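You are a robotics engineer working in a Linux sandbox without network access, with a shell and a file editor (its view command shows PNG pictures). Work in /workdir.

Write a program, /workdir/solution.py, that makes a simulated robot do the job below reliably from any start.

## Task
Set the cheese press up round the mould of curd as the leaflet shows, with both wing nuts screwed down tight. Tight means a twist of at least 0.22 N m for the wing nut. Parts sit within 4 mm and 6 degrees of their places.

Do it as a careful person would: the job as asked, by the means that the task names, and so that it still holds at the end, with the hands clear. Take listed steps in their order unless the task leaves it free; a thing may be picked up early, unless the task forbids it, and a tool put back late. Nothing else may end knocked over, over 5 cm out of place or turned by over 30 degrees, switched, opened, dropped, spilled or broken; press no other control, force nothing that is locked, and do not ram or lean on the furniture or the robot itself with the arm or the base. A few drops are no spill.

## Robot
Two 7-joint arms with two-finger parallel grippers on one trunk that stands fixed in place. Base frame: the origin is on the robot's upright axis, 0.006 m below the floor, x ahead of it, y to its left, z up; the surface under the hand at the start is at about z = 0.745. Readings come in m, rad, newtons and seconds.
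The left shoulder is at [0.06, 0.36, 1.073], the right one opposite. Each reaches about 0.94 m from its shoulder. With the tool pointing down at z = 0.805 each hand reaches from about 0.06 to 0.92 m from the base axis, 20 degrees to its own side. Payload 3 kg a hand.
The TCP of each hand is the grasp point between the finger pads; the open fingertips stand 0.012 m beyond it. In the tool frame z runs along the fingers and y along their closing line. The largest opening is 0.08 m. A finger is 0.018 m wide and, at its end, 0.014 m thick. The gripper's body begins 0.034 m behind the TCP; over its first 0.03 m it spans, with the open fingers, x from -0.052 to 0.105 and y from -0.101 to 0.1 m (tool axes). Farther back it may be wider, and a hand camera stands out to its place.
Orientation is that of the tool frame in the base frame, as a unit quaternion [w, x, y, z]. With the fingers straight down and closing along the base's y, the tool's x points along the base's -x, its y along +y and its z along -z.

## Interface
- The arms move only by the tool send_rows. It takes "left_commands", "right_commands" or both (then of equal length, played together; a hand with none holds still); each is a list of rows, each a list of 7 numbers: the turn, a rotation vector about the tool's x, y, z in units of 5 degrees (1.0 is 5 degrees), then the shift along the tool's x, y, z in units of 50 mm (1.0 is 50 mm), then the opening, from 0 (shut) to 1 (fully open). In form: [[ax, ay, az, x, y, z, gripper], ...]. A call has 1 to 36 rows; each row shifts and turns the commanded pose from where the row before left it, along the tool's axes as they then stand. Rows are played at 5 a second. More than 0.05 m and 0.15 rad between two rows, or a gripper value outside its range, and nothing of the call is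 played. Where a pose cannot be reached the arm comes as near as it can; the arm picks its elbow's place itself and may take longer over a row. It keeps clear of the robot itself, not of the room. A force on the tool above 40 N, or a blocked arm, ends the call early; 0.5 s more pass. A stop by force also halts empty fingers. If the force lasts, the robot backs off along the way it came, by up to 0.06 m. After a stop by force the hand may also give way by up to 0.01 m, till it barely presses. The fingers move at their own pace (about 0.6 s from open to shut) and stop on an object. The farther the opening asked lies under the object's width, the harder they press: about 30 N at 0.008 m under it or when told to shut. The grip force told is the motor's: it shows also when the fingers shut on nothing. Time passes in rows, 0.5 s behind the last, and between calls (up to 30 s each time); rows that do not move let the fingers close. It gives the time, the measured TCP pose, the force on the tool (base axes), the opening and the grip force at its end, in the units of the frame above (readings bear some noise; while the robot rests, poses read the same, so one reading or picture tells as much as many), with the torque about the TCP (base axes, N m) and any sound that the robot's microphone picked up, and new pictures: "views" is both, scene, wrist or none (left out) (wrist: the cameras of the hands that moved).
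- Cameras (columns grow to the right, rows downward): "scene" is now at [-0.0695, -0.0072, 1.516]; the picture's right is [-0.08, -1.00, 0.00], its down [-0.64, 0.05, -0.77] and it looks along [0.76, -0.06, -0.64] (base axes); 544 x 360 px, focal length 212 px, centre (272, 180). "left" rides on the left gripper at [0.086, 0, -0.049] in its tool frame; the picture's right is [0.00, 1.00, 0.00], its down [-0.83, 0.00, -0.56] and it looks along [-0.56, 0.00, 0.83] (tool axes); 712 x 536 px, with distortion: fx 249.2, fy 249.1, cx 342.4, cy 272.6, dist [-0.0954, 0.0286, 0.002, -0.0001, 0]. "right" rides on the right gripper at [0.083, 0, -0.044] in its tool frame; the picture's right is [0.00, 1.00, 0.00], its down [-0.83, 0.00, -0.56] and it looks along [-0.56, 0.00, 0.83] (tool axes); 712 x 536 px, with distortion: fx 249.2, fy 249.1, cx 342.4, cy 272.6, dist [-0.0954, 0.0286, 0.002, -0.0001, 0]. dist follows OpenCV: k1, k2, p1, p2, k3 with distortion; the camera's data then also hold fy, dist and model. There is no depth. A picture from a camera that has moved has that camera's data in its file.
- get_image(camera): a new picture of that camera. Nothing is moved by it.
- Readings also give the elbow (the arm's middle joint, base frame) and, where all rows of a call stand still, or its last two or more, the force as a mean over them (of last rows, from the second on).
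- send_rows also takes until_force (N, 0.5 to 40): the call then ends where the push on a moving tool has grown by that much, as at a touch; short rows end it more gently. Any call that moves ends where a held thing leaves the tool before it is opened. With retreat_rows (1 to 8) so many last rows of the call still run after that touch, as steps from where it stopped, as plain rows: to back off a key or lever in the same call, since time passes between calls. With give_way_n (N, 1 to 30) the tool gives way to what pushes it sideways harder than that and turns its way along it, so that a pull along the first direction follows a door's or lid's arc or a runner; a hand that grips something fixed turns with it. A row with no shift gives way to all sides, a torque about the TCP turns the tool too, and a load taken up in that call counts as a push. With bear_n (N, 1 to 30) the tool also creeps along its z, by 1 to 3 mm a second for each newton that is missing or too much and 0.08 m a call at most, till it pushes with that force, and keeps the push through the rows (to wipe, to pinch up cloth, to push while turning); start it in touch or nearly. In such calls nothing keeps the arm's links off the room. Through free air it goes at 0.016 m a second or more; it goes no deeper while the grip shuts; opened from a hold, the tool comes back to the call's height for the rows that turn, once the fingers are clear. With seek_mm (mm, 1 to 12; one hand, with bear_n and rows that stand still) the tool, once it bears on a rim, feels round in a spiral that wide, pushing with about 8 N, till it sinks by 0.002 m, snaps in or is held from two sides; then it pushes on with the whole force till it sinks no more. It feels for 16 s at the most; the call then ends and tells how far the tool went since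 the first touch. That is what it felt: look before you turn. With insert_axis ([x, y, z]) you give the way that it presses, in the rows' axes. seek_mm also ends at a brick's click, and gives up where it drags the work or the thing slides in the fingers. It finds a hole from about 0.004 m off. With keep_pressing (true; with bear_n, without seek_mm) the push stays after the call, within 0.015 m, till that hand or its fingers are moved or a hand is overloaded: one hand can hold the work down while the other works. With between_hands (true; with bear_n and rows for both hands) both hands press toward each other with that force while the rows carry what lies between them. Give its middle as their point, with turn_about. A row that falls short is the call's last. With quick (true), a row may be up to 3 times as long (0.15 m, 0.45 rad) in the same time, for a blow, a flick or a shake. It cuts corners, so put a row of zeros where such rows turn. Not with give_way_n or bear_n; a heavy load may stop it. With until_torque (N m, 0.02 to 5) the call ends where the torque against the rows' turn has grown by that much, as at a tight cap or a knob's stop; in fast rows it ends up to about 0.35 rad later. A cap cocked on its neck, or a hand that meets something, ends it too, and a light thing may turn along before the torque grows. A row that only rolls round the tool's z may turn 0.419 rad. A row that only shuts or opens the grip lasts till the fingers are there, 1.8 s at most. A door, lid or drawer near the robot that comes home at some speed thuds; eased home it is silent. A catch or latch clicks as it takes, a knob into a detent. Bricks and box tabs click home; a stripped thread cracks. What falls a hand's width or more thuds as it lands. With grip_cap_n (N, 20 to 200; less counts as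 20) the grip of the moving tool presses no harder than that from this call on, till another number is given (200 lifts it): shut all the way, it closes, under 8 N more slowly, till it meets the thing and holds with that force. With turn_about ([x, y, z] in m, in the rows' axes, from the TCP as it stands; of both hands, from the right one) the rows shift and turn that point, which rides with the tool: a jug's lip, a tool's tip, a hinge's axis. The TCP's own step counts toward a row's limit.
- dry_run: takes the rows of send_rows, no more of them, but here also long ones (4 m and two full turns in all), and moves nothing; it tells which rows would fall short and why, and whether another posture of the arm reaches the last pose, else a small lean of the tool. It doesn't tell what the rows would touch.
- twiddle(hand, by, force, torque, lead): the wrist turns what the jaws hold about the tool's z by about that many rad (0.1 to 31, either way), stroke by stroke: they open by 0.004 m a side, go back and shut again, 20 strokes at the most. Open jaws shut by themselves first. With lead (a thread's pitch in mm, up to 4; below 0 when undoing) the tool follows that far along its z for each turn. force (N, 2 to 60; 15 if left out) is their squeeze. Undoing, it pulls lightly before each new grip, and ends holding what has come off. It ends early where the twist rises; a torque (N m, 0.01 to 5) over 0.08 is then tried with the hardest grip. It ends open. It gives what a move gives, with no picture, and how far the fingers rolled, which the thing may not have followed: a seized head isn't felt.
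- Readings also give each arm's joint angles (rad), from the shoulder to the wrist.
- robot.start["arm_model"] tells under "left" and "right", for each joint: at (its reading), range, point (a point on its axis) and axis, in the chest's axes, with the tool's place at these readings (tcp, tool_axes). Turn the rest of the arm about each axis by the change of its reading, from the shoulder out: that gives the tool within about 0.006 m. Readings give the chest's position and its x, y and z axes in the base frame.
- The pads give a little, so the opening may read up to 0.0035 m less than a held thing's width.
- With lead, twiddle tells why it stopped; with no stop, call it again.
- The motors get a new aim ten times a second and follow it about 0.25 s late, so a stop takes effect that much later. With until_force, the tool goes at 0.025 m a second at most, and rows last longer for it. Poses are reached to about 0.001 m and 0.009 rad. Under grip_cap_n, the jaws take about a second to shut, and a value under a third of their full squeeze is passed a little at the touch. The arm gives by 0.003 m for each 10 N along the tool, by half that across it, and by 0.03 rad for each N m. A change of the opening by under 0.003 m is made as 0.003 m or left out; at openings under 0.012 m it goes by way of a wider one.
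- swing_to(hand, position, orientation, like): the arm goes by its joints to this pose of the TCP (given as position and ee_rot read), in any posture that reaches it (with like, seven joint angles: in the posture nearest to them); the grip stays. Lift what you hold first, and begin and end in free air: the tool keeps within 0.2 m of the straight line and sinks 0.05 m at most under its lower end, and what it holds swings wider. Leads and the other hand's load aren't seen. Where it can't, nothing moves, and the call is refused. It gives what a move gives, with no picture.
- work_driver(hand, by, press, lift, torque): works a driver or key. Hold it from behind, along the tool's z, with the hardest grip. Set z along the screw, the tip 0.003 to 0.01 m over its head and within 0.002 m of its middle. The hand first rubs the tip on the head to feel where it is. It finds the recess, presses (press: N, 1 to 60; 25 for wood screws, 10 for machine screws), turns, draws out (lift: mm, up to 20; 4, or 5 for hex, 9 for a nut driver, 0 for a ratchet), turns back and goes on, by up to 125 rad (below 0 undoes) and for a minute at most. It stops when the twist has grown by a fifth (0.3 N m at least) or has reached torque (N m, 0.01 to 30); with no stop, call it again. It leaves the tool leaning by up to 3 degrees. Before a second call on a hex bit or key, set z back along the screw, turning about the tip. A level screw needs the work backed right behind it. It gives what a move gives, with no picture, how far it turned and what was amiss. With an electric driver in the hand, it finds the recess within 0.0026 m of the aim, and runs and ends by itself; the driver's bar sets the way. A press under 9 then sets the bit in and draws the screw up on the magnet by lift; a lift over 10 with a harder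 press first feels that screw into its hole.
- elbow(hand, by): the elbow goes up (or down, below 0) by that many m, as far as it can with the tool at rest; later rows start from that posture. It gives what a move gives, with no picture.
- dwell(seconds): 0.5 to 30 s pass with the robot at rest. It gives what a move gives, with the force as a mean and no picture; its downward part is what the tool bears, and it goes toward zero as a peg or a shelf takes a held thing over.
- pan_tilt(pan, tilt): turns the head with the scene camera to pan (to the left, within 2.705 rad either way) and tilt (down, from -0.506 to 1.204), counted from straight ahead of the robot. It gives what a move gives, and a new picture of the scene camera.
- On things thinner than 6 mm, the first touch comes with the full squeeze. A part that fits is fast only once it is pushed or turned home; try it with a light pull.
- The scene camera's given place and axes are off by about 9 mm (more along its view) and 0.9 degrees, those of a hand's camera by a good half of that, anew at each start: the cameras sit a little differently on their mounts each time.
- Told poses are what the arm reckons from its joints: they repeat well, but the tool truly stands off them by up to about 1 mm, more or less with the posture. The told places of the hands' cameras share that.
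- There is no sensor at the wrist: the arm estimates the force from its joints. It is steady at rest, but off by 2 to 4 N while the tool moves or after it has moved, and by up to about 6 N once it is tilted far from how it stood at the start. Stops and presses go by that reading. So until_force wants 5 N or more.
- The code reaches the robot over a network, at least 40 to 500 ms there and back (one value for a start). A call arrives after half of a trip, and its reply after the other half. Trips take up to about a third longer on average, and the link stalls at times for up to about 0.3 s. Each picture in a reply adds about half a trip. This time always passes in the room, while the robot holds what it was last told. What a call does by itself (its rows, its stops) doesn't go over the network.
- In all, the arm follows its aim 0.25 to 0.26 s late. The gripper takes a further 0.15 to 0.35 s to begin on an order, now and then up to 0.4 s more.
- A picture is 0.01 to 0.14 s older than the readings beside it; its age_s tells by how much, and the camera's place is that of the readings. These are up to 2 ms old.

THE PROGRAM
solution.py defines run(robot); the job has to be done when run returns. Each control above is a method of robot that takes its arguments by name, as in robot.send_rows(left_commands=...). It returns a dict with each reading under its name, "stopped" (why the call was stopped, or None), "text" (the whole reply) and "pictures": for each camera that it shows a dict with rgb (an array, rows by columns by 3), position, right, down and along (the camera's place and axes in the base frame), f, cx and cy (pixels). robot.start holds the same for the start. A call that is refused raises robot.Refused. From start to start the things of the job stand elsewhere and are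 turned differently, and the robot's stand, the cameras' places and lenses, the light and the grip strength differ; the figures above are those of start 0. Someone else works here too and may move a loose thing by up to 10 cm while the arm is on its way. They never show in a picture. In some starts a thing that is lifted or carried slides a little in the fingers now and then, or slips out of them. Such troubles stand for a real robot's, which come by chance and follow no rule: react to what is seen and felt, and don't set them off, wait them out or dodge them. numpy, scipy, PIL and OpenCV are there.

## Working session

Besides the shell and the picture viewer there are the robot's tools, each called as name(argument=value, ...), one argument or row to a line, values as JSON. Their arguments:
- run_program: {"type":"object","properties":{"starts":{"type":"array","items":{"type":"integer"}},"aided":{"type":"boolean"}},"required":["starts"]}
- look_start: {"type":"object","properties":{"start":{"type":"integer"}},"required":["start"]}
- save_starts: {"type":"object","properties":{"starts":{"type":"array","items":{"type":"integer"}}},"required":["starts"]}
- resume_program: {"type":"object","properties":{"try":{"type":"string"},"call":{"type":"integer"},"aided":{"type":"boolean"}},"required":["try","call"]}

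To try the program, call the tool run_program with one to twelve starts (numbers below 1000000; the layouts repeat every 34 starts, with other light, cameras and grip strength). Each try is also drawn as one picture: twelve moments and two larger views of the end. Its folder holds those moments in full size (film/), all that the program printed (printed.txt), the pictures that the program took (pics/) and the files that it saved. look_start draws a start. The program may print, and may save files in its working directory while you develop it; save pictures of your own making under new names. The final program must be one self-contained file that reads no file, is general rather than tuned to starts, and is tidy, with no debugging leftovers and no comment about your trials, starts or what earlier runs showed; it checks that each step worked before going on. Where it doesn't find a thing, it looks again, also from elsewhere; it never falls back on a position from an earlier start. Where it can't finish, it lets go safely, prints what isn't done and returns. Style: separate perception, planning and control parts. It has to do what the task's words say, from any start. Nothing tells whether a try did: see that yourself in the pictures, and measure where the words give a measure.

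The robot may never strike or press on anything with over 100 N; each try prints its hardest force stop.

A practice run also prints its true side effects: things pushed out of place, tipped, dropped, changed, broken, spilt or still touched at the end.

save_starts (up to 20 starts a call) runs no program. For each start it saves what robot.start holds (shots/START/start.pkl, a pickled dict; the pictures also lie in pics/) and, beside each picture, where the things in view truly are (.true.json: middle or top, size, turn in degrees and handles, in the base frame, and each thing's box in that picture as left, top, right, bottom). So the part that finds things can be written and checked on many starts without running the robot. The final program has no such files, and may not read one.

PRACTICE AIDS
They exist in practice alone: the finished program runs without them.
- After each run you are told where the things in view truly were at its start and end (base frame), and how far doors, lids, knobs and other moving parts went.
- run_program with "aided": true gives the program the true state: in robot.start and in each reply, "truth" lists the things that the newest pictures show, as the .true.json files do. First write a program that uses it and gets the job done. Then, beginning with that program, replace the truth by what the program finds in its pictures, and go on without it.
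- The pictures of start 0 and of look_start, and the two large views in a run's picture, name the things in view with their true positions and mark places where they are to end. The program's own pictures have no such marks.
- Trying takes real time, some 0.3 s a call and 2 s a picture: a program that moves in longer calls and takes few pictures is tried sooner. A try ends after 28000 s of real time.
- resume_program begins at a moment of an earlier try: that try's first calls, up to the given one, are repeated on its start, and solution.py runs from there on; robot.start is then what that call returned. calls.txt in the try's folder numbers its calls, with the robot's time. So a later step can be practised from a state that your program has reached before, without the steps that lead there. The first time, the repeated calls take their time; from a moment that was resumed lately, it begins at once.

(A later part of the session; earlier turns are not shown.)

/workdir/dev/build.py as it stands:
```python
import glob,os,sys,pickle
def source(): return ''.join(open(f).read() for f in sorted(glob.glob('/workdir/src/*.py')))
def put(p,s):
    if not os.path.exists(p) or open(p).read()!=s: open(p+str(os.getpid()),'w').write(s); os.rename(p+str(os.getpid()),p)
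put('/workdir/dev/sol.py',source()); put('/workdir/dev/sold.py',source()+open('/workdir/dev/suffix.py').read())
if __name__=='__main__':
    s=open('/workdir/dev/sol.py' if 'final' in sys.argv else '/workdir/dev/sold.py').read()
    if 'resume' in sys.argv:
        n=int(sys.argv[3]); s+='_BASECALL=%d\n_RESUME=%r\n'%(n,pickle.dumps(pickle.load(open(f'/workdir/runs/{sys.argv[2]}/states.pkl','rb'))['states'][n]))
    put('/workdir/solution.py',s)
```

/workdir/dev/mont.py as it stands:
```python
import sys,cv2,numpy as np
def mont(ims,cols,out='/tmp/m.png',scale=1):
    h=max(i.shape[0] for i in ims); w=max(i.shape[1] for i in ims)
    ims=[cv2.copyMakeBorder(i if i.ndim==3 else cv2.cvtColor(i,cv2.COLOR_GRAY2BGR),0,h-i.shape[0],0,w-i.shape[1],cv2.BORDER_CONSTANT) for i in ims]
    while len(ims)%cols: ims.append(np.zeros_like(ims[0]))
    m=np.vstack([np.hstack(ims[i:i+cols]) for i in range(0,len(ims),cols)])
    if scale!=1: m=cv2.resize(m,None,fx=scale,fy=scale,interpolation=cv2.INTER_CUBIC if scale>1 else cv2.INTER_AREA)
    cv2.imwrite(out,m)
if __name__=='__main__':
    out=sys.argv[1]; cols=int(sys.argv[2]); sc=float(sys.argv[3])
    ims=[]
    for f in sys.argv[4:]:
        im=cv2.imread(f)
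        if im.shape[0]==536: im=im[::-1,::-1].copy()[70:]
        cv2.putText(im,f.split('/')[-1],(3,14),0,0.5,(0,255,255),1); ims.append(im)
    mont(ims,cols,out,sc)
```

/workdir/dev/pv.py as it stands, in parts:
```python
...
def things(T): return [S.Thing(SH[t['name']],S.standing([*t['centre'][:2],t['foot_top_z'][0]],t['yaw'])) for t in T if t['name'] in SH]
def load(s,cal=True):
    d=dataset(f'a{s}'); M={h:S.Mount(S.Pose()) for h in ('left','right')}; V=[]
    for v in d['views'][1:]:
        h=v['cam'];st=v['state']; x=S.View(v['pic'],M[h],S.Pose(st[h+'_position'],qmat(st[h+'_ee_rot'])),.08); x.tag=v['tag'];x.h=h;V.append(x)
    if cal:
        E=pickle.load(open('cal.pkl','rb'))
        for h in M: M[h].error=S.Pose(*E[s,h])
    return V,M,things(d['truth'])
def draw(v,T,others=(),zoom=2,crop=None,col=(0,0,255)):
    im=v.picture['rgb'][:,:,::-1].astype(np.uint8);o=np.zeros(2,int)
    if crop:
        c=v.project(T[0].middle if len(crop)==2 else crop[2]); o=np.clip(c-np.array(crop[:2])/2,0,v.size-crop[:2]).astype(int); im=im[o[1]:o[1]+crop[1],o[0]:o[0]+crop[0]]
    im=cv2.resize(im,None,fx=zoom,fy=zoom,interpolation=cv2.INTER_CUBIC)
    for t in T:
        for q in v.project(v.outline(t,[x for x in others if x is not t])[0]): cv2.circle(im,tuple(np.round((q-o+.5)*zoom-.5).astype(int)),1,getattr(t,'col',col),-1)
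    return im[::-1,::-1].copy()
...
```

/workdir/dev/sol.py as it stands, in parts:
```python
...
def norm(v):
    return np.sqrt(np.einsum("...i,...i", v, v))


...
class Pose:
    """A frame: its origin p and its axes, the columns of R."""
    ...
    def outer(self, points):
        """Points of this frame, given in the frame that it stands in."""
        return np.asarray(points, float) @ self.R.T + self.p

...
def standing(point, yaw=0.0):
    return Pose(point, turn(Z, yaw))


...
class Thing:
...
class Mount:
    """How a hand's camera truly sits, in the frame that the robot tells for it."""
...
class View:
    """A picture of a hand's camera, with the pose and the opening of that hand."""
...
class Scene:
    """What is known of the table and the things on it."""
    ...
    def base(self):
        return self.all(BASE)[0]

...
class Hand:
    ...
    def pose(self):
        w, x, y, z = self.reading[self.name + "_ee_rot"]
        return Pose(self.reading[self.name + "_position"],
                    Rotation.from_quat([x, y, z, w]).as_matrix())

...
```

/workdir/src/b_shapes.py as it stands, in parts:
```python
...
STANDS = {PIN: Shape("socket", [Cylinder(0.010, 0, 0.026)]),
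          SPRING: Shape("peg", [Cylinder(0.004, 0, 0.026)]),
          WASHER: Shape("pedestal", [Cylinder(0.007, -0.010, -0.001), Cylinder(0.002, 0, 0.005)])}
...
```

run_program(
  starts=[1,2,3,4],
  aided=true,
)

```text
start 1: the program ran to its end; ended at 483 s after 330 calls; force stops 0; side effects: cp bar is still touched; picture: runs/013_start1/film.png
truly, at the start (base frame, m): cheese press base middle [0.669, 0.023, 0.871], turned -76.0 degrees; whey tray middle [0.631, 0.247, 0.76], turned -102.0 degrees; cheese mould middle [0.808, 0.27, 0.788], turned -90.0 degrees; follower disc middle [0.683, 0.437, 0.764], turned -89.0 degrees; pusher block middle [0.577, 0.417, 0.778], turned -91.0 degrees; pressure bar middle [0.828, 0.055, 0.757], turned -71.0 degrees; gauge pin middle [0.763, -0.327, 0.797], turned -78.0 degrees; press spring middle [0.734, -0.191, 0.776], turned -78.0 degrees; press spring middle [0.749, -0.259, 0.776], turned -78.0 degrees; top bar middle [0.907, -0.233, 0.756], turned -97.0 degrees; steel washer middle [0.666, -0.205, 0.768], turned -78.0 degrees; steel washer middle [0.68, -0.274, 0.768], turned -78.0 degrees; wing nut middle [0.602, -0.219, 0.767], turned -78.0 degrees; wing nut middle [0.617, -0.287, 0.767], turned -78.0 degrees; fittings board middle [0.684, -0.268, 0.765], turned -78.0 degrees
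truly, at the end (base frame, m): cheese press base middle [0.669, 0.023, 0.871], turned -76.0 degrees; whey tray middle [0.668, 0.023, 0.791], turned -116.0 degrees; cheese mould middle [0.668, 0.022, 0.823], turned -73.0 degrees; follower disc middle [0.667, 0.023, 0.849], turned -165.0 degrees; pusher block middle [0.667, 0.023, 0.873], turned -77.0 degrees; pressure bar middle [0.669, 0.021, 1.022], turned -76.0 degrees; gauge pin middle [0.763, -0.327, 0.797], turned -78.0 degrees; press spring middle [0.734, -0.191, 0.776], turned -78.0 degrees; press spring middle [0.749, -0.259, 0.776], turned -78.0 degrees; top bar middle [0.907, -0.233, 0.756], turned -97.0 degrees; steel washer middle [0.666, -0.205, 0.768], turned -78.0 degrees; steel washer middle [0.68, -0.274, 0.768], turned -78.0 degrees; wing nut middle [0.602, -0.219, 0.767], turned -78.0 degrees; wing nut middle [0.617, -0.287, 0.767], turned -78.0 degrees; fittings board middle [0.684, -0.268, 0.765], turned -78.0 degrees; leaflet middle [1.061, 0.139, 0.881], turned -98.0 degrees

start 2: the program ran to its end; ended at 308 s after 197 calls; force stops 3, the hardest at 67 N; side effects: cp bar is still touched; picture: runs/013_start2/film.png
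truly, at the start (base frame, m): cheese press base middle [0.673, -0.006, 0.864], turned -88.0 degrees; whey tray middle [0.701, 0.244, 0.753], turned -75.0 degrees; cheese mould middle [0.863, 0.201, 0.781], turned -77.0 degrees; follower disc middle [0.786, 0.396, 0.757], turned -117.0 degrees; pusher block middle [0.565, 0.34, 0.771], turned -55.0 degrees; pressure bar middle [0.829, -0.02, 0.75], turned -88.0 degrees; gauge pin middle [0.779, -0.337, 0.79], turned -85.0 degrees; press spring middle [0.766, -0.198, 0.769], turned -85.0 degrees; press spring middle [0.773, -0.268, 0.769], turned -85.0 degrees; top bar middle [0.878, -0.269, 0.749], turned -79.0 degrees; steel washer middle [0.697, -0.204, 0.76], turned -85.0 degrees; steel washer middle [0.703, -0.274, 0.76], turned -85.0 degrees; wing nut middle [0.632, -0.21, 0.76], turned -85.0 degrees; wing nut middle [0.638, -0.28, 0.76], turned -85.0 degrees; fittings board middle [0.708, -0.268, 0.758], turned -85.0 degrees
truly, at the end (base frame, m): cheese press base middle [0.695, 0.081, 0.864], turned -96.0 degrees; whey tray middle [0.693, 0.082, 0.784], turned -125.0 degrees; cheese mould middle [0.692, 0.081, 0.816], turned -33.0 degrees; follower disc middle [0.691, 0.081, 0.842], turned -132.0 degrees; pusher block middle [0.691, 0.081, 0.866], turned -56.0 degrees; pressure bar middle [0.774, 0.091, 0.88], turned -87.0 degrees; gauge pin middle [0.779, -0.337, 0.79], turned -85.0 degrees; press spring middle [0.766, -0.198, 0.769], turned -85.0 degrees; press spring middle [0.773, -0.268, 0.769], turned -85.0 degrees; top bar middle [0.878, -0.269, 0.749], turned -79.0 degrees; steel washer middle [0.697, -0.204, 0.76], turned -85.0 degrees; steel washer middle [0.703, -0.274, 0.76], turned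 -85.0 degrees; wing nut middle [0.632, -0.21, 0.76], turned -85.0 degrees; wing nut middle [0.638, -0.28, 0.76], turned -85.0 degrees; leaflet middle [1.039, -0.085, 0.873], turned -84.0 degrees; fittings board middle [0.708, -0.268, 0.758], turned -85.0 degrees

start 3: the program ran to its end; ended at 515 s after 300 calls; force stops 0; side effects: none; picture: runs/013_start3/film.png
truly, at the start (base frame, m): cheese press base middle [0.713, -0.025, 0.864], turned -94.0 degrees; whey tray middle [0.621, 0.195, 0.753], turned -91.0 degrees; cheese mould middle [0.795, 0.181, 0.781], turned -91.0 degrees; follower disc middle [0.821, 0.3, 0.757], turned -94.0 degrees; pusher block middle [0.645, 0.303, 0.771], turned -55.0 degrees; pressure bar middle [0.84, -0.059, 0.75], turned -100.0 degrees; gauge pin middle [0.68, -0.372, 0.79], turned -103.0 degrees; press spring middle [0.712, -0.236, 0.769], turned -103.0 degrees; press spring middle [0.696, -0.304, 0.769], turned -103.0 degrees; top bar middle [0.851, -0.341, 0.749], turned -100.0 degrees; steel washer middle [0.644, -0.22, 0.76], turned -103.0 degrees; steel washer middle [0.628, -0.288, 0.76], turned -103.0 degrees; wing nut middle [0.58, -0.205, 0.76], turned -103.0 degrees; wing nut middle [0.565, -0.273, 0.76], turned -103.0 degrees; fittings board middle [0.634, -0.284, 0.758], turned -103.0 degrees
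truly, at the end (base frame, m): cheese press base middle [0.711, -0.05, 0.864], turned -94.0 degrees; whey tray middle [0.711, -0.051, 0.784], turned -95.0 degrees; cheese mould middle [0.71, -0.052, 0.816], turned -94.0 degrees; follower disc middle [0.71, -0.052, 0.842], turned -114.0 degrees; pusher block middle [0.71, -0.052, 0.866], turned -58.0 degrees; pressure bar middle [0.734, -0.059, 0.955], turned -109.0 degrees; gauge pin middle [0.68, -0.372, 0.79], turned -103.0 degrees; press spring middle [0.712, -0.236, 0.769], turned -103.0 degrees; press spring middle [0.696, -0.304, 0.769], turned -103.0 degrees; top bar middle [0.851, -0.341, 0.749], turned -100.0 degrees; steel washer middle [0.644, -0.22, 0.76], turned -103.0 degrees; steel washer middle [0.628, -0.288, 0.76], turned -103.0 degrees; wing nut middle [0.58, -0.205, 0.76], turned -103.0 degrees; wing nut middle [0.565, -0.273, 0.76], turned -103.0 degrees; fittings board middle [0.634, -0.284, 0.758], turned -103.0 degrees; leaflet middle [1.057, -0.099, 0.873], turned -83.0 degrees

start 4: the program ran to its end; ended at 179 s after 87 calls; force stops 0; side effects: none; picture: runs/013_start4/film.png
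truly, at the start (base frame, m): cheese press base middle [0.672, 0.032, 0.866], turned -87.0 degrees; whey tray middle [0.645, 0.25, 0.756], turned -85.0 degrees; cheese mould middle [0.798, 0.256, 0.784], turned -108.0 degrees; follower disc middle [0.827, 0.38, 0.759], turned -86.0 degrees; pusher block middle [0.713, 0.387, 0.773], turned -86.0 degrees; pressure bar middle [0.833, 0.072, 0.752], turned -97.0 degrees; gauge pin middle [0.743, -0.359, 0.792], turned -97.0 degrees; press spring middle [0.759, -0.22, 0.771], turned -97.0 degrees; press spring middle [0.751, -0.29, 0.771], turned -97.0 degrees; top bar middle [0.861, -0.189, 0.751], turned -72.0 degrees; steel washer middle [0.69, -0.212, 0.763], turned -97.0 degrees; steel washer middle [0.682, -0.282, 0.763], turned -97.0 degrees; wing nut middle [0.625, -0.204, 0.762], turned -97.0 degrees; wing nut middle [0.617, -0.274, 0.762], turned -97.0 degrees; fittings board middle [0.687, -0.277, 0.76], turned -97.0 degrees
truly, at the end (base frame, m): cheese press base middle [0.672, 0.032, 0.866], turned -87.0 degrees; whey tray middle [0.645, 0.25, 0.756], turned -85.0 degrees; cheese mould middle [0.798, 0.256, 0.784], turned -108.0 degrees; follower disc middle [0.827, 0.38, 0.759], turned -86.0 degrees; pusher block middle [0.713, 0.387, 0.773], turned -86.0 degrees; pressure bar middle [0.833, 0.072, 0.752], turned -97.0 degrees; gauge pin middle [0.743, -0.359, 0.792], turned -97.0 degrees; press spring middle [0.759, -0.22, 0.771], turned -97.0 degrees; press spring middle [0.751, -0.29, 0.771], turned -97.0 degrees; top bar middle [0.861, -0.189, 0.751], turned -72.0 degrees; steel washer middle [0.69, -0.212, 0.763], turned -97.0 degrees; steel washer middle [0.682, -0.282, 0.763], turned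 -97.0 degrees; wing nut middle [0.625, -0.204, 0.762], turned -97.0 degrees; wing nut middle [0.617, -0.274, 0.762], turned -97.0 degrees; fittings board middle [0.687, -0.277, 0.76], turned -97.0 degrees; leaflet middle [1.056, -0.059, 0.876], turned -94.0 degrees
```

```bash
cd /workdir; sed 's/TRUEERR/T/;s/yaw 0.0 tilt 0//' runs/013_start1/log.txt | cut -c1-150; echo; sed 's/TRUEERR/T/;s/yaw 0.0 tilt 0//' runs/013_start4/log.txt | cut -c1-150
```

```text
   56 == install whey tray 0 call 31
   56  take L (0, -0.06) lean 0 cost 0.0 twist -60
   67 SETBACK the whey tray is not where it was expected
   73   relocate leaflet ev 1.14 (8.3 1.2 0.0) -0° tilt 0  T (11.2 1.8 -0.1) yaw -0.3 tilt 0
   73   relocate top bar ev 0.93 (-2.9 5.5 0.0) 0° tilt 0  T (-2.3 4.5 -0.1) yaw -0.3 tilt 0
   73   relocate press spring ev 0.70 (-2.7 3.7 0.0) 0° tilt 0  T (-2.7 5.2 -0.1) 
   73   relocate whey tray ev 1.03 (64.7 2.8 0.0) -0° tilt 0  T (0.5 0.6 -0.1) 
   73 == install whey tray 0 call 42
   73  take L (0, -0.06) lean 0 cost 0.1 twist -60
   79   measure whey tray [17] (-0.2 0.1 0.0) -0.1° ev 1.00  T (0.3 0.8 -0.1) 
   80   measure whey tray [18] (0.5 0.3 0.0) 0.0° ev 0.95  T (0.8 1.0 -0.1) 
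   86   shut 0.0041 36.9
   86   hold [19] (-0.3 0.0 0.0) 0.0° ev 0.83>0.86  T (0.4 0.5 0.2) 
   95   hold [20] (0.0 0.0 0.0) 0.0° ev 0.01>0.01  T (0.4 1.0 0.3) 
   96   hold [21] (0.0 0.0 0.0) 0.0° ev 0.83>0.83  T (0.3 0.6 1.3) 
   96 SETBACK the rods and ring is not where it was expected
  107   touch (0.6 -0.0 10.5) [-0.7, 1.4, -0.2]
  114   relocate press base ev 1.00 (0.5 -4.6 0.0) 0° tilt 0  T (-0.1 -2.8 -0.1) yaw 0.5 tilt 0
  114   relocate gauge pin ev 0.15 (68.9 418.0 0.0) -1° tilt 0  T (70.1 418.4 -0.1) 
  114   relocate steel washer ev 0.53 (-14.3 67.9 0.0) -1° tilt 0  T (-0.7 0.5 -0.1) 
  114   relocate wing nut ev 0.14 (62.1 19.4 0.0) 1° tilt 0  T (62.4 18.4 -0.1) yaw -22.3 tilt 0
  114   relocate wing nut ev 0.14 (76.3 -49.6 0.0) -14° tilt 0  T (62.4 18.4 -0.1) yaw -22.3 tilt 0
  114   relocate whey tray ev 1.16 (-1.1 -0.2 0.0) -0° tilt 0  T (0.6 0.6 -0.1) 
  114 == install whey tray 0 call 70
  114  take L (0, -0.06) lean 0 cost 0.0 twist -60
  121   measure whey tray [25] (-0.8 0.0 0.0) -0.2° ev 1.01  T (-0.2 0.7 -0.1) 
  122   measure whey tray [26] (0.7 0.5 0.0) -0.0° ev 0.95  T (0.4 1.2 -0.1) 
  127   shut 0.0039 36.9
  127   hold [27] (0.8 -0.0 0.0) 0.0° ev 0.78>0.88  T (0.5 0.5 0.1) 
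  134   hold [28] (0.0 0.0 0.0) 0.0° ev 0.84>0.84  T (1.1 0.4 0.5) 
  136   hold [29] (0.0 0.0 0.0) 0.0° ev 0.86>0.86  T (0.5 1.0 -0.5) 
  136   measure rods and ring [29, 28] (0.8 3.2 0.0) -0.1° ev 0.84 
  141   touch (0.8 0.0 7.1) [-1.1, 0.1, -2.2]
  144   measure whey tray [30] (-1.4 0.1 0.0) 0.0° ev 0.96  T (0.9 0.7 -0.1) 
  144 == install cheese mould 0 call 93
  144  take L (0, -0.0435) lean 0 cost 0.1 twist -75
  151   measure cheese mould [31] (-1.2 0.2 0.0) -0.0° ev 0.78  T (0.0 0.9 -0.1) 
  152   measure cheese mould [32] (-0.2 0.4 0.0) -0.1° ev 0.93  T (-0.2 1.3 -0.1) 
  158   shut 0.0041 36.8
  158   hold [33] (0.9 0.0 -0.0) 0.0° ev 0.59>0.76  T (0.8 0.3 -0.7) 
  168   hold [34] (0.0 0.0 0.0) 0.0° ev 0.82>0.82  T (1.3 0.1 -0.2) 
  170   hold [35] (0.0 0.0 0.0) 0.0° ev 0.82>0.82  T (1.6 0.4 -0.4) 
  170   measure whey tray [35, 34] (-0.3 -0.5 0.7) -0.0° ev 0.90  T (0.5 0.2 0.6) 
  176   touch (0.3 -0.4 5.3) [-0.8, -0.7, -2.8]
  179   measure cheese mould [36] (-1.1 0.1 0.0) -0.1° ev 0.89  T (0.5 1.0 0.6) 
  179 == install follower disc 0 call 119
  179  take L (0.0, 0.0) lean 0 cost 0.4 twist -30
  187   measure follower disc [37] (-0.2 0.3 0.0) 0.0° ev 0.99  T (0.2 1.2 -0.1) 
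  188   measure follower disc [38] (-1.0 -0.1 0.0) 0.0° ev 0.97  T (-0.8 1.1 -0.1) 
  194   shut 0.0211 36.7
  194   hold [39] (0.5 -0.0 -0.0) 0.0° ev 0.78>0.87  T (-0.5 1.1 -0.3) 
  205   hold [40] (0.0 0.0 0.0) 0.0° ev 0.70>0.70  T (0.3 1.1 -0.0) 
  207   hold [41] (0.0 0.0 0.0) 0.0° ev 0.65>0.65  T (0.5 0.8 -0.1) yaw 0.0 tilt 1
  207   measure cheese mould [41, 40] (0.2 0.4 -1.0) -0.1° ev 0.89  T (0.7 1.4 -0.4) 
  213   touch (0.0 -0.7 6.8) [-1.4, -0.2, -0.8]
  216   measure follower disc [42] (0.4 1.5 0.0) 0.0° ev 0.99  T (0.7 2.3 -0.4) 
  216 == install pusher block 0 call 145
  216  take L (0.0, 0.0) lean 0 cost 0.2 twist -45
  224   measure pusher block [43] (-0.3 -0.8 0.0) -0.0° ev 1.05  T (0.2 0.3 -0.1) 
  225   measure pusher block [44] (-0.4 0.3 0.0) -0.0° ev 0.95  T (-0.2 0.6 -0.1) 
  231   shut 0.0399 36.9
  231   hold [45] (-0.4 0.0 0.0) 0.0° ev 0.87>0.87  T (0.7 0.2 -0.5) 
  242   hold [46] (0.0 0.0 0.0) 0.0° ev 0.65>0.65  T (0.5 0.4 -0.5) 
  243   hold [47] (0.0 0.0 0.0) 0.0° ev 0.74>0.74  T (0.4 -0.0 -0.7) 
  243   measure follower disc [47, 46] (-0.7 -0.8 -0.1) -0.0° ev 0.92  T (0.1 1.5 -0.4) 
  249   touch (0.4 -0.6 6.0) [-1.4, 0.5, 1.0]
  252   measure pusher block [48] (-1.0 0.6 0.0) 0.0° ev 0.78  T (0.3 1.0 -0.4) 
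  252 == install pressure bar 0 call 171
  252  slide pressure bar L at 85 (-5.0 113.9 0.0) turn -15 cost 1.0 lean 37
  264   shut 0.0 28.1
  271   measure pressure bar [49] (0.5 0.4 0.0) 0.1° ev 1.15  T (0.6 1.6 -0.1) yaw 0.2 tilt 0
  273   measure pressure bar [50] (0.0 -1.7 0.0) -0.0° ev 1.18  T (0.6 -0.1 -0.1) yaw 0.2 tilt 0
  277   touch (1.0 0.4 6.4) [-2.6, 0.6, -0.2]
  282   measure pressure bar [51] (4.5 -11.6 0.0) 2.5° ev 0.95  T (1.6 -9.6 -0.1) yaw 0.1 tilt 0
  282  take L (-0.054, 0) lean 0 cost 4.3 twist -83
  290   measure pressure bar [52] (-2.0 10.2 0.0) 0.1° ev 1.04  T (-0.4 0.6 -0.1) yaw 0.2 tilt 0
  293   measure pressure bar [53] (0.2 0.2 0.0) -0.1° ev 1.08  T (-0.1 0.8 -0.1) 
  299   shut 0.0355 37.5
  299   hold [54] (-0.6 0.0 0.0) 0.0° ev 0.77>0.88  T (0.5 -0.1 -1.1) yaw 0.3 tilt 0
  306   hold [55] (0.0 0.0 0.0) 0.0° ev 0.78>0.78  T (0.7 0.0 -0.4) yaw 0.4 tilt 0
  308   hold [56] (0.0 0.0 0.0) 0.0° ev 0.86>0.86  T (1.2 -0.3 -1.2) yaw 0.4 tilt 0
  308   measure rods [56, 55] (0.9 1.0 0.0) 0.9° ev 0.72  T (1.6 1.5 -0.1) yaw 1.2 tilt 0
  314   touch (-0.8 -0.6 76.8) [-1.1, 0.1, -0.5]
  315   hold [57] (0.0 0.0 0.0) 0.0° ev 0.85>0.85  T (1.2 0.7 0.0) yaw 0.5 tilt 0
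  320   touch (0.1 0.5 97.6) [-0.4, 0.5, -0.1]
  321   hold [58] (0.0 0.0 0.0) 0.0° ev 0.83>0.83  T (1.0 0.3 -0.5) yaw 0.5 tilt 0
  327   touch (-0.8 0.4 64.8) [-1.3, 1.9, -0.1]
  328   hold [59] (0.4 0.0 -3.3) -2.7° ev 0.30>0.90  T (1.1 0.2 4.3) yaw 0.9 tilt 3
  334   touch (-0.2 -0.7 81.0) [0.3, -2.0, -1.2]
  335   hold [60] (0.0 0.0 -5.7) -5.4° ev 0.28>0.87  T (0.6 -0.7 9.6) yaw 0.2 tilt 5
  341   touch (0.1 -0.9 78.0) [-1.5, 0.1, -0.2]
  342   hold [61] (0.0 0.0 0.0) 0.0° ev 0.74>0.74  T (0.6 0.2 0.5) yaw 0.3 tilt 0
  347   touch (-0.2 0.0 82.1) [-0.8, -0.6, -0.9]
  348   hold [62] (0.9 -0.0 -5.0) -5.8° ev 0.34>0.80  T (0.1 -1.0 9.6) yaw 0.4 tilt 5
  352   touch (-0.1 0.2 96.9) [0.3, -0.2, -0.7]
  353   hold [63] (0.0 0.0 0.0) 0.0° ev 0.70>0.70  T (0.4 0.5 -0.3) yaw 0.4 tilt 0
  353 SETBACK the pressure bar won't go home
  362   touch (-0.1 -0.3 9.5) [-0.4, 0.1, -0.3]
  371   relocate fittings board ev 0.69 (-6.3 8.9 0.0) -5° tilt 0  T (-6.7 10.6 -0.1) yaw -4.5 tilt 0
  371   relocate top bar ev 0.19 (-224.5 470.3 0.0) -83° tilt 0  T (-226.1 472.5 -0.1) yaw -82.9 tilt 0
  371   relocate gauge pin ev 0.10 (-8.0 -8.0 0.0) 0° tilt 0  T (-18.8 -5.5 -0.1) 
  371   relocate press spring ev 0.10 (-8.0 -8.0 0.0) 0° tilt 0  T (-8.5 -3.0 -0.1) 
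  371   relocate press spring ev 0.10 (-8.0 -8.0 0.0) 0° tilt 0  T (-15.7 -1.7 -0.1) 
  371   relocate steel washer ev 0.33 (337.8 575.5 0.0) 5° tilt 0  T (344.6 517.5 -0.1) 
  371   relocate steel washer ev 0.33 (346.2 506.5 0.0) 5° tilt 0  T (344.6 517.5 -0.1) 
  371   relocate wing nut ev 0.53 (-146.7 641.0 0.0) 29° tilt 0  T (-139.4 586.9 -0.1) yaw 0.5 tilt 0
  371   relocate wing nut ev 0.53 (-138.6 571.0 0.0) 14° tilt 0  T (-139.4 586.9 -0.1) yaw 0.5 tilt 0
  371   relocate pressure bar ev 1.23 (-0.2 -0.4 0.0) -0° tilt 0  T (0.7 0.5 -0.1) yaw 0.2 tilt 0
  371 == install pressure bar 0 call 254
  371  take L (-0.047, 0) lean 0 cost 2.4 twist 0
  381   measure pressure bar [67] (-0.5 -0.1 0.0) -0.1° ev 1.17  T (0.2 0.5 -0.1) yaw 0.1 tilt 0
  383   measure pressure bar [68] (0.8 0.6 0.0) 0.1° ev 1.10  T (1.0 1.0 -0.1) yaw 0.1 tilt 0
  389   shut 0.0355 37.6
  389   hold [69] (0.5 -0.0 0.0) 0.0° ev 0.79>0.93  T (0.3 1.1 0.3) yaw 0.5 tilt 0
  397   hold [70] (0.0 0.0 0.0) 0.0° ev 0.01>0.01  T (0.9 1.0 0.1) yaw 0.5 tilt 0
  399   hold [71] (0.0 0.0 0.0) 0.0° ev 0.81>0.81  T (0.9 0.8 0.4) yaw 0.5 tilt 0
  399 SETBACK the rods is not where it was expected
  408   touch (0.0 -0.5 10.1) [-0.5, -0.1, -0.7]
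  415   relocate press base ev 1.10 (-2.8 3.1 0.0) 0° tilt 0  T (-1.4 1.9 -0.1) yaw 0.5 tilt 0
  415   relocate leaflet ev 1.19 (-2.2 -6.4 0.0) 1° tilt 0 
  415   relocate fittings board ev 0.90 (2.8 -8.1 0.0) 4° tilt 0  T (-3.9 2.5 -0.1) yaw -0.2 tilt 0
  415   relocate top bar ev 0.97 (-2.8 4.2 0.0) -1° tilt 0  T (-4.5 6.3 -0.1) yaw -1.0 tilt 0
  415   relocate press spring ev 0.10 (-8.0 -8.0 0.0) 0° tilt 0  T (-11.2 -7.1 -0.1) 
  415   relocate press spring ev 0.10 (-6.0 -7.7 0.0) 0° tilt 0  T (-11.5 -4.8 -0.1) 
  415   relocate steel washer ev 0.62 (4.2 0.9 0.0) -0° tilt 0  T (0.2 3.5 -0.1) 
  415   relocate wing nut ev 0.11 (151.4 524.6 0.0) -12° tilt 0  T (162.9 457.4 -0.1) yaw -36.6 tilt 0
  415   relocate wing nut ev 0.11 (164.7 455.4 0.0) -27° tilt 0  T (162.9 457.4 -0.1) yaw -36.6 tilt 0
  415   relocate pressure bar ev 1.23 (-1.0 -0.2 0.0) -0° tilt 0  T (0.1 0.4 -0.1) yaw -0.2 tilt 0
  415 == install pressure bar 0 call 284
  415  take L (-0.047, 0) lean 0 cost 2.4 twist -0
  422   measure pressure bar [75] (-1.4 -0.4 0.0) 0.1° ev 1.14  T (-1.3 0.0 -0.1) yaw -0.1 tilt 0
  423   measure pressure bar [76] (1.4 -0.3 0.0) -0.2° ev 1.07  T (0.1 -0.3 -0.1) yaw -0.3 tilt 0
  429   shut 0.0355 36.6
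  429   hold [77] (-0.8 -0.0 -0.0) -0.0° ev 0.71>0.92  T (1.1 0.4 -1.1) 
  438   hold [78] (0.0 0.0 0.0) 0.0° ev 0.01>0.01  T (0.4 0.9 -1.9) yaw -0.3 tilt 0
  440   hold [79] (0.0 0.0 0.0) 0.0° ev 0.01>0.01  T (0.9 0.1 -0.1) yaw -0.4 tilt 0
  440 SETBACK the rods is not where it was expected
  449   touch (0.5 -0.3 9.2) [-2.5, 0.6, 0.7]
  457   relocate press base ev 0.97 (2.1 -3.7 0.0) -0° tilt 0  T (0.7 -1.7 -0.1) yaw 0.2 tilt 0
  457   relocate fittings board ev 1.07 (-7.8 -2.9 0.0) -0° tilt 0  T (-11.7 -0.4 -0.1) yaw -0.4 tilt 0
  457   relocate gauge pin ev 0.89 (4.5 11.4 0.0) 0° tilt 0  T (-3.3 10.6 -0.1) 
  457   relocate press spring ev 0.10 (-8.0 -8.0 0.0) 0° tilt 0  T (-18.7 -10.1 -0.1) 
  457   relocate press spring ev 0.10 (-15.6 -6.0 0.0) 0° tilt 0  T (-28.8 -6.2 -0.1) 
  457   relocate steel washer ev 0.57 (8.4 1.5 0.0) 0° tilt 0  T (0.8 2.1 -0.1) 
  457   relocate steel washer ev 0.59 (10.1 2.9 0.0) -0° tilt 0  T (-1.0 1.8 -0.1) 
  457   relocate wing nut ev 0.10 (-8.0 -8.0 0.0) -21° tilt 0  T (-19.4 -10.0 -0.1) yaw -45.7 tilt 0
  457   relocate wing nut ev 0.10 (-8.0 -8.0 0.0) -21° tilt 0  T (-17.5 -8.7 -0.1) yaw -30.8 tilt 0
  457   relocate pressure bar ev 1.24 (-0.9 -0.0 0.0) 0° tilt 0  T (-0.3 0.8 -0.1) yaw 0.2 tilt 0
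  457 == install pressure bar 0 call 314
  457  take L (-0.047, 0) lean 0 cost 2.4 twist 0
  465   measure pressure bar [83] (0.0 0.1 0.0) 0.0° ev 1.16  T (-0.3 0.9 -0.1) yaw 0.2 tilt 0
  466   measure pressure bar [84] (0.5 -0.2 0.0) -0.1° ev 1.11  T (0.2 0.7 -0.1) yaw 0.2 tilt 0
  472   shut 0.0355 36.7
  472   hold [85] (-0.2 0.0 0.0) 0.0° ev 0.98>0.99  T (0.5 1.1 -0.4) yaw 0.1 tilt 0
  481   hold [86] (0.0 0.0 0.0) 0.0° ev 0.01>0.01  T (0.8 -0.2 -0.8) yaw -0.4 tilt 1
  482   hold [87] (0.0 0.0 0.0) 0.0° ev 0.90>0.90  T (0.0 0.1 -1.2) yaw 0.1 tilt 0
  482 SETBACK the rods is not where it was expected
  482 real 699 s, cpu 77 s

  178 Traceback (most recent call last):
  File "solution.py", line 1778, in run
    try: _run(rec)
         ~~~~^^^^^
  File "solution.py", line 1709, in run
    Fitter(robot).assemble()
    ~~~~~~~~~~~~~~~~~~~~~~^^
  File "solution.py", line 1677, in assemble
    self.survey()
    ~~~~~~~~~~~^^
  File "solution.py", line 1480, in survey
    raise Setback("can't find: " + ", ".join(missing))
<run_path>.Setback: can't find: wing nut

  178 real 222 s, cpu 35 s
```

```bash
cd /workdir && cat > dev/lg <<'E'
#!/bin/bash
d=$(ls -d /workdir/runs/*$1 | tail -1); shift
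sed 's/TRUEERR/T/;s/yaw -\?0.0 tilt 0//;s/ tilt 0//;s/(0.0 0.0 0.0) -\?0.0°/=/' $d/log.txt | awk -v a=${1:-0} -v b=${2:-99999} '$1>=a && $1<=b || $1!~/^[0-9]+$/' | cut -c1-${W:-190}
E
chmod +x dev/lg; dev/lg start2 | grep -v relocate | sed -n '/install pressure/,$p' | head -40; dev/lg start2 | grep SETB; echo; dev/lg start3 | grep -v relocate | sed -n '/install pressure/,$p' | head -50
```

```text
  216 == install pressure bar 0 call 135
  216  slide pressure bar L at 85 (-4.6 179.9 0.0) turn 0 cost 1.5 lean 43
  223   shut 0.0 18.6
  231   measure pressure bar [37] (-0.1 0.7 0.0) -0.0° ev 1.13  T (-0.5 -0.3 -0.1) yaw -0.6
  232   measure pressure bar [38] (-0.1 0.3 0.0) 0.0° ev 1.20  T (-0.5 0.0 -0.1) yaw -0.6
  236   touch (1.5 -0.9 8.3) [-0.7, 1.3, 0.2]
  244   measure pressure bar [39] (-0.6 1.6 0.0) -0.1° ev 1.19  T (-0.4 0.2 -0.1) yaw 0.4
  244  take L (-0.047, 0) lean 0 cost 3.2 twist -89
  252   measure pressure bar [40] (0.0 -0.7 0.0) 0.1° ev 1.02  T (-0.4 -0.4 -0.1) yaw 0.4
  254   measure pressure bar [41] (-0.3 0.2 0.0) -0.1° ev 1.12  T (-0.6 -0.2 -0.1) yaw 0.3
  260   shut 0.0356 24.2
  260   hold [42] (-0.1 0.0 -0.0) 0.0° ev 1.07>1.04  T (0.4 -0.5 -0.3) yaw 0.3
  268   hold [43] (-1.2 0.0 1.1) -0.2° ev 0.69>0.86  T (0.5 -1.6 -0.3) yaw -0.1
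  270   hold [44] (1.4 -0.0 -0.4) 0.4° ev 0.70>0.96  T (-0.0 -0.2 -0.3) yaw 0.4
  270   measure rods [44, 43] (3.0 0.1 -0.0) 2.3° ev 0.63  T (3.2 -0.4 -0.1) yaw 2.6
  276   touch (0.3 0.2 81.9) [-0.6, 0.1, -0.7]
  278   hold [45] (-0.5 -0.0 -4.4) -5.3° ev 0.36>0.85  T (0.5 -2.3 10.2) yaw -0.1 tilt 6
  283   touch (0.3 -0.4 81.0) [0.9, -0.5, -0.1]
  284   hold [46] (0.2 -0.0 3.3) 4.8° ev 0.21>0.83  T (0.1 -0.0 11.0) yaw 0.1 tilt 6
  287   touch (1.0 1.4 17.0) [-1.4, 6.6, -1.4]
  288   hold [47] (1.9 0.0 8.3) 9.2° ev 0.01>0.96  T (-0.6 -0.4 16.1) yaw 0.3 tilt 9
  290   touch (1.3 4.6 10.2) [-0.3, 5.6, 0.2]
  290   hold [48] (3.4 0.0 5.8) 8.6° ev 0.00>0.89  T (-0.2 0.4 16.7) yaw -0.3 tilt 9
  293   touch (3.5 5.8 15.4) [-0.9, 4.3, -0.5]
  294   hold [49] = ev 0.00>0.00  T (-0.0 -3.1 22.9) yaw 0.3 tilt 8
  296   touch (1.0 2.7 12.4) [-0.2, 7.3, 0.4]
  297   hold [50] = ev 0.00>0.00  T (0.5 -3.8 22.8) yaw -0.3 tilt 8
  299   touch (2.4 3.2 14.4) [-1.0, 7.2, 0.8]
  300   hold [51] = ev 0.00>0.00  T (0.5 -4.3 23.5) yaw 0.5 tilt 9
  300 SETBACK the pressure bar won't go home
  305    # send_rows ['stops so far: 1, the hardest at 61 N', 'stopped in row 9 (left hand): the force on the tool passed its limit at 61 N (the readings are from after the stop); the comman
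  305 SETBACK the left arm was stopped in row 9 (left hand): the force on the tool passed its limit at 61 N (the readings are from after the stop); the commanded pose is now the measured one
  306    # send_rows ['stops so far: 2, the hardest at 61 N', 'stopped in row 2 (left hand): the force on the tool passed its limit at 40 N (the readings are from after the stop); the comman
  306 SETBACK the left arm was stopped in row 2 (left hand): the force on the tool passed its limit at 40 N (the readings are from after the stop); the commanded pose is now the measured one
  308    # send_rows ['stops so far: 3, the hardest at 67 N', 'stopped in row 3 (left hand): the force on the tool passed its limit at 67 N (the readings are from after the stop); the comman
  308 SETBACK the left arm was stopped in row 3 (left hand): the force on the tool passed its limit at 67 N (the readings are from after the stop); the commanded pose is now the measured one
  308 real 449 s, cpu 40 s
  300 SETBACK the pressure bar won't go home
  305 SETBACK the left arm was stopped in row 9 (left hand): the force on the tool passed its limit at 61 N (the readings are from after the stop); the commanded pose is now the measured one
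  306 SETBACK the left arm was stopped in row 2 (left hand): the force on the tool passed its limit at 40 N (the readings are from after the stop); the commanded pose is now the measured one
  308 SETBACK the left arm was stopped in row 3 (left hand): the force on the tool passed its limit at 67 N (the readings are from after the stop); the commanded pose is now the measured one

  212 == install pressure bar 0 call 136
  212  slide pressure bar R at -85 (-3.4 -19.7 0.0) turn 0 cost 0.5 lean 37
  243   shut 0.0 14.7
  248   measure pressure bar [37] (0.3 0.2 0.0) -0.0° ev 1.22  T (-0.9 -0.2 -0.4) yaw 0.1
  249   measure pressure bar [38] (-0.2 -0.9 0.0) 0.0° ev 1.20  T (-1.1 -1.1 -0.4) yaw 0.1
  253   touch (0.4 -0.2 8.5) [1.1, -0.1, 0.8]
  255   measure pressure bar [39] (0.2 0.4 0.0) -0.3° ev 1.20  T (-0.6 0.3 -0.4) yaw -0.2
  255  slide pressure bar R at -74 (-60.4 -334.6 0.0) turn 0 cost 2.2 lean 31
  255   shut 0.0 14.1
  275   measure pressure bar [40] (-0.2 -0.1 0.0) 0.1° ev 1.15  T (-0.8 0.2 -0.4) yaw -0.1
  277   measure pressure bar [41] (0.1 0.3 0.0) -0.3° ev 0.96  T (-0.7 0.5 -0.4) yaw -0.4
  281   touch (0.6 -1.7 7.6) [0.3, 1.4, 1.5]
  294   measure pressure bar [42] (0.8 2.8 0.0) -0.5° ev 0.95  T (-1.1 -0.1 -0.4) yaw 0.3
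  294  take R (-0.047, 0) lean 0 cost 2.2 twist 79
  300   measure pressure bar [43] (0.5 -0.3 0.0) 0.1° ev 1.17  T (-0.6 -0.4 -0.4) yaw 0.3
  303   measure pressure bar [44] (1.4 0.2 0.0) 0.1° ev 1.15  T (0.8 -0.2 -0.4) yaw 0.4
  309   shut 0.0357 20.0
  309   hold [45] (-0.3 -0.0 0.0) -0.0° ev 1.05>1.07  T (-0.2 0.4 -0.8) yaw -0.4
  319   hold [46] = ev 0.75>0.75  T (-0.6 0.7 -0.1) yaw -0.1
  321   hold [47] = ev 0.76>0.76  T (-0.4 0.3 0.6) 
  321   measure rods [47, 46] (-4.0 0.1 -0.0) 2.3° ev 0.72  T (-3.6 0.3 -0.4) yaw 2.1
  326   touch (-0.7 0.3 82.5) [2.1, -0.7, 0.5]
  328   hold [48] (0.1 -0.0 -5.8) -6.0° ev 0.19>0.71  T (0.4 1.5 11.7) yaw 0.4 tilt 6
  333   touch (1.0 -1.0 82.4) [1.4, -3.7, 2.8]
  334   hold [49] (0.5 0.0 -4.4) -5.9° ev 0.26>0.63  T (-0.3 1.0 11.7) yaw -0.1 tilt 6
  339   touch (-0.1 0.1 81.8) [1.1, -0.5, 1.4]
  341    # send_rows ['stopped in row 4 (right hand): the held thing left the tool; the commanded pose is now the measured one']
  341 SETBACK the pressure bar has left the fingers
  394 == install pressure bar 0 call 228
  394  take R (-0.054, 0) lean 10 cost 2.1 twist 85
  406 SETBACK the pressure bar is not where it was expected
  450 == install pressure bar 0 call 263
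  450  take R (-0.054, 0) lean 10 cost 2.1 twist 86
  456 SETBACK the pressure bar is not where it was expected
  504 == install pressure bar 0 call 297
  504  take R (-0.054, 0) lean 10 cost 2.1 twist 86
  515 SETBACK the pressure bar is not where it was expected
  515 real 661 s, cpu 93 s
```

View /workdir/runs/013_start2/film.png

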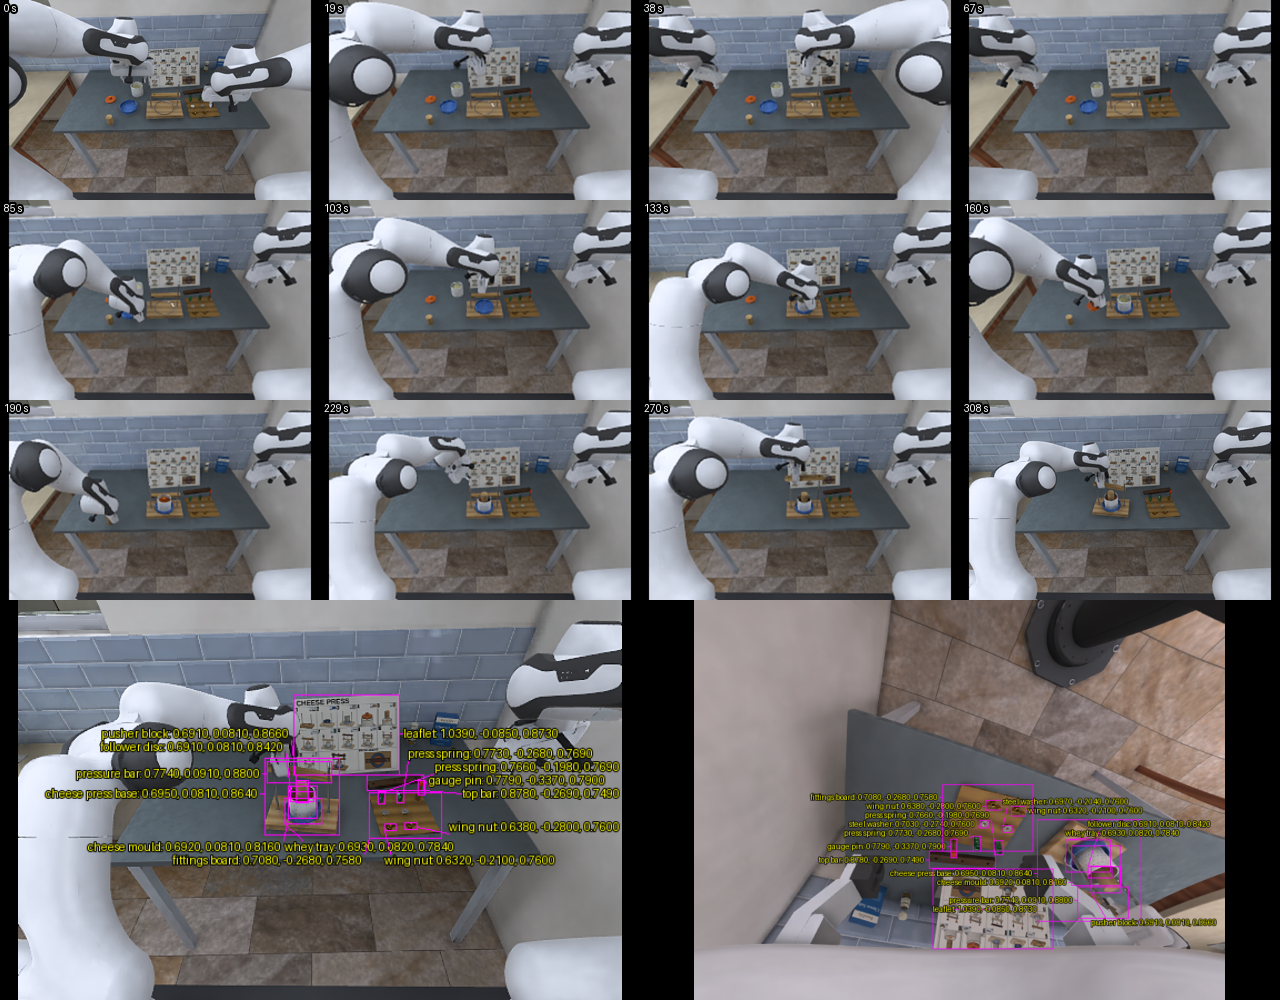

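```bash
cd /workdir/dev && cat > rv.py <<'E'
"R=Run('013_start2'); v=R.view(i) (v.things, v.held, v.truth); offline access to a try's pictures"
import build, sol as S, numpy as np, pickle, glob, cv2, sys, time
from mont import mont
from pv import draw
np.set_printoptions(precision=2,suppress=True,linewidth=200)
SH={s.name:s for s in [*vars(S).values(),*S.STANDS.values()] if isinstance(s,S.Shape)}; SH['cheese press base']=S.BASE
class Run:
    def __init__(s,r):
        s.dir=sorted(glob.glob(f'/workdir/runs/*{r}'))[-1]; s.L=pickle.load(open(s.dir+'/log.pkl','rb')); s.D=pickle.load(open(s.dir+'/states.pkl','rb'))
        s.imgs=[r for n,k,r in s.L if n=='get_image']; s.M={h:S.Mount(S.Pose(*m)) for h,m in s.D['mounts'].items()}; s.n=len(s.D['views'])
    def view(s,i):
        d=s.D['views'][i]; p=dict(s.imgs[i]['pictures'][d['hand']]); p['rgb']=cv2.imdecode(p.pop('png'),1); p['n']=i
        v=S.View(p,s.M[d['hand']],S.Pose(*d['tool']),d['gap']); v.h=d['hand']
        v.things=[S.Thing(SH[n],S.Pose(p,R)) for n,p,R in d['things']]
        v.held=d['load'] and min((t for t in v.things if t.shape.name==d['load'][0]),key=lambda t:S.norm(t.pose.p-v.hand.pose.p))
        if v.held: v.things.remove(v.held)
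        v.truth=[S.Thing(SH[t['name']],S.standing([*t['centre'][:2],t['foot_top_z'][0]],t['yaw'])) for t in s.imgs[i].get('truth',[]) if t['name'] in SH]
        return v
    def scene(s,i):
        sc=S.Scene(.74); sc.things=s.view(i).things; sc.table=sc.base.pose.p[2]; st=list(s.D['states'].values()); sc.bounds=st[0]['bounds'] if st else None; return sc
def of(T,sh): return [t for t in T if t.shape is sh]
E
python - <<'E'
from rv import *
ims=[]
for r,ii in (('013_start1',(55,56)),('013_start2',(43,44)),('013_start3',(46,47))):
    R=Run(r)
    for i in ii:
        v=R.view(i); v.load=v.held; b=of(v.truth,S.BASE)[0]; im=draw(v,[S.Thing(S.THREADS,b.pose)],(),1.5,crop=(340,400,v.hand.pose.outer((0.045,0,.03)))); ims.append(im)
mont(ims[::2]+ims[1::2],3)
E
```

```text
(no output)
```

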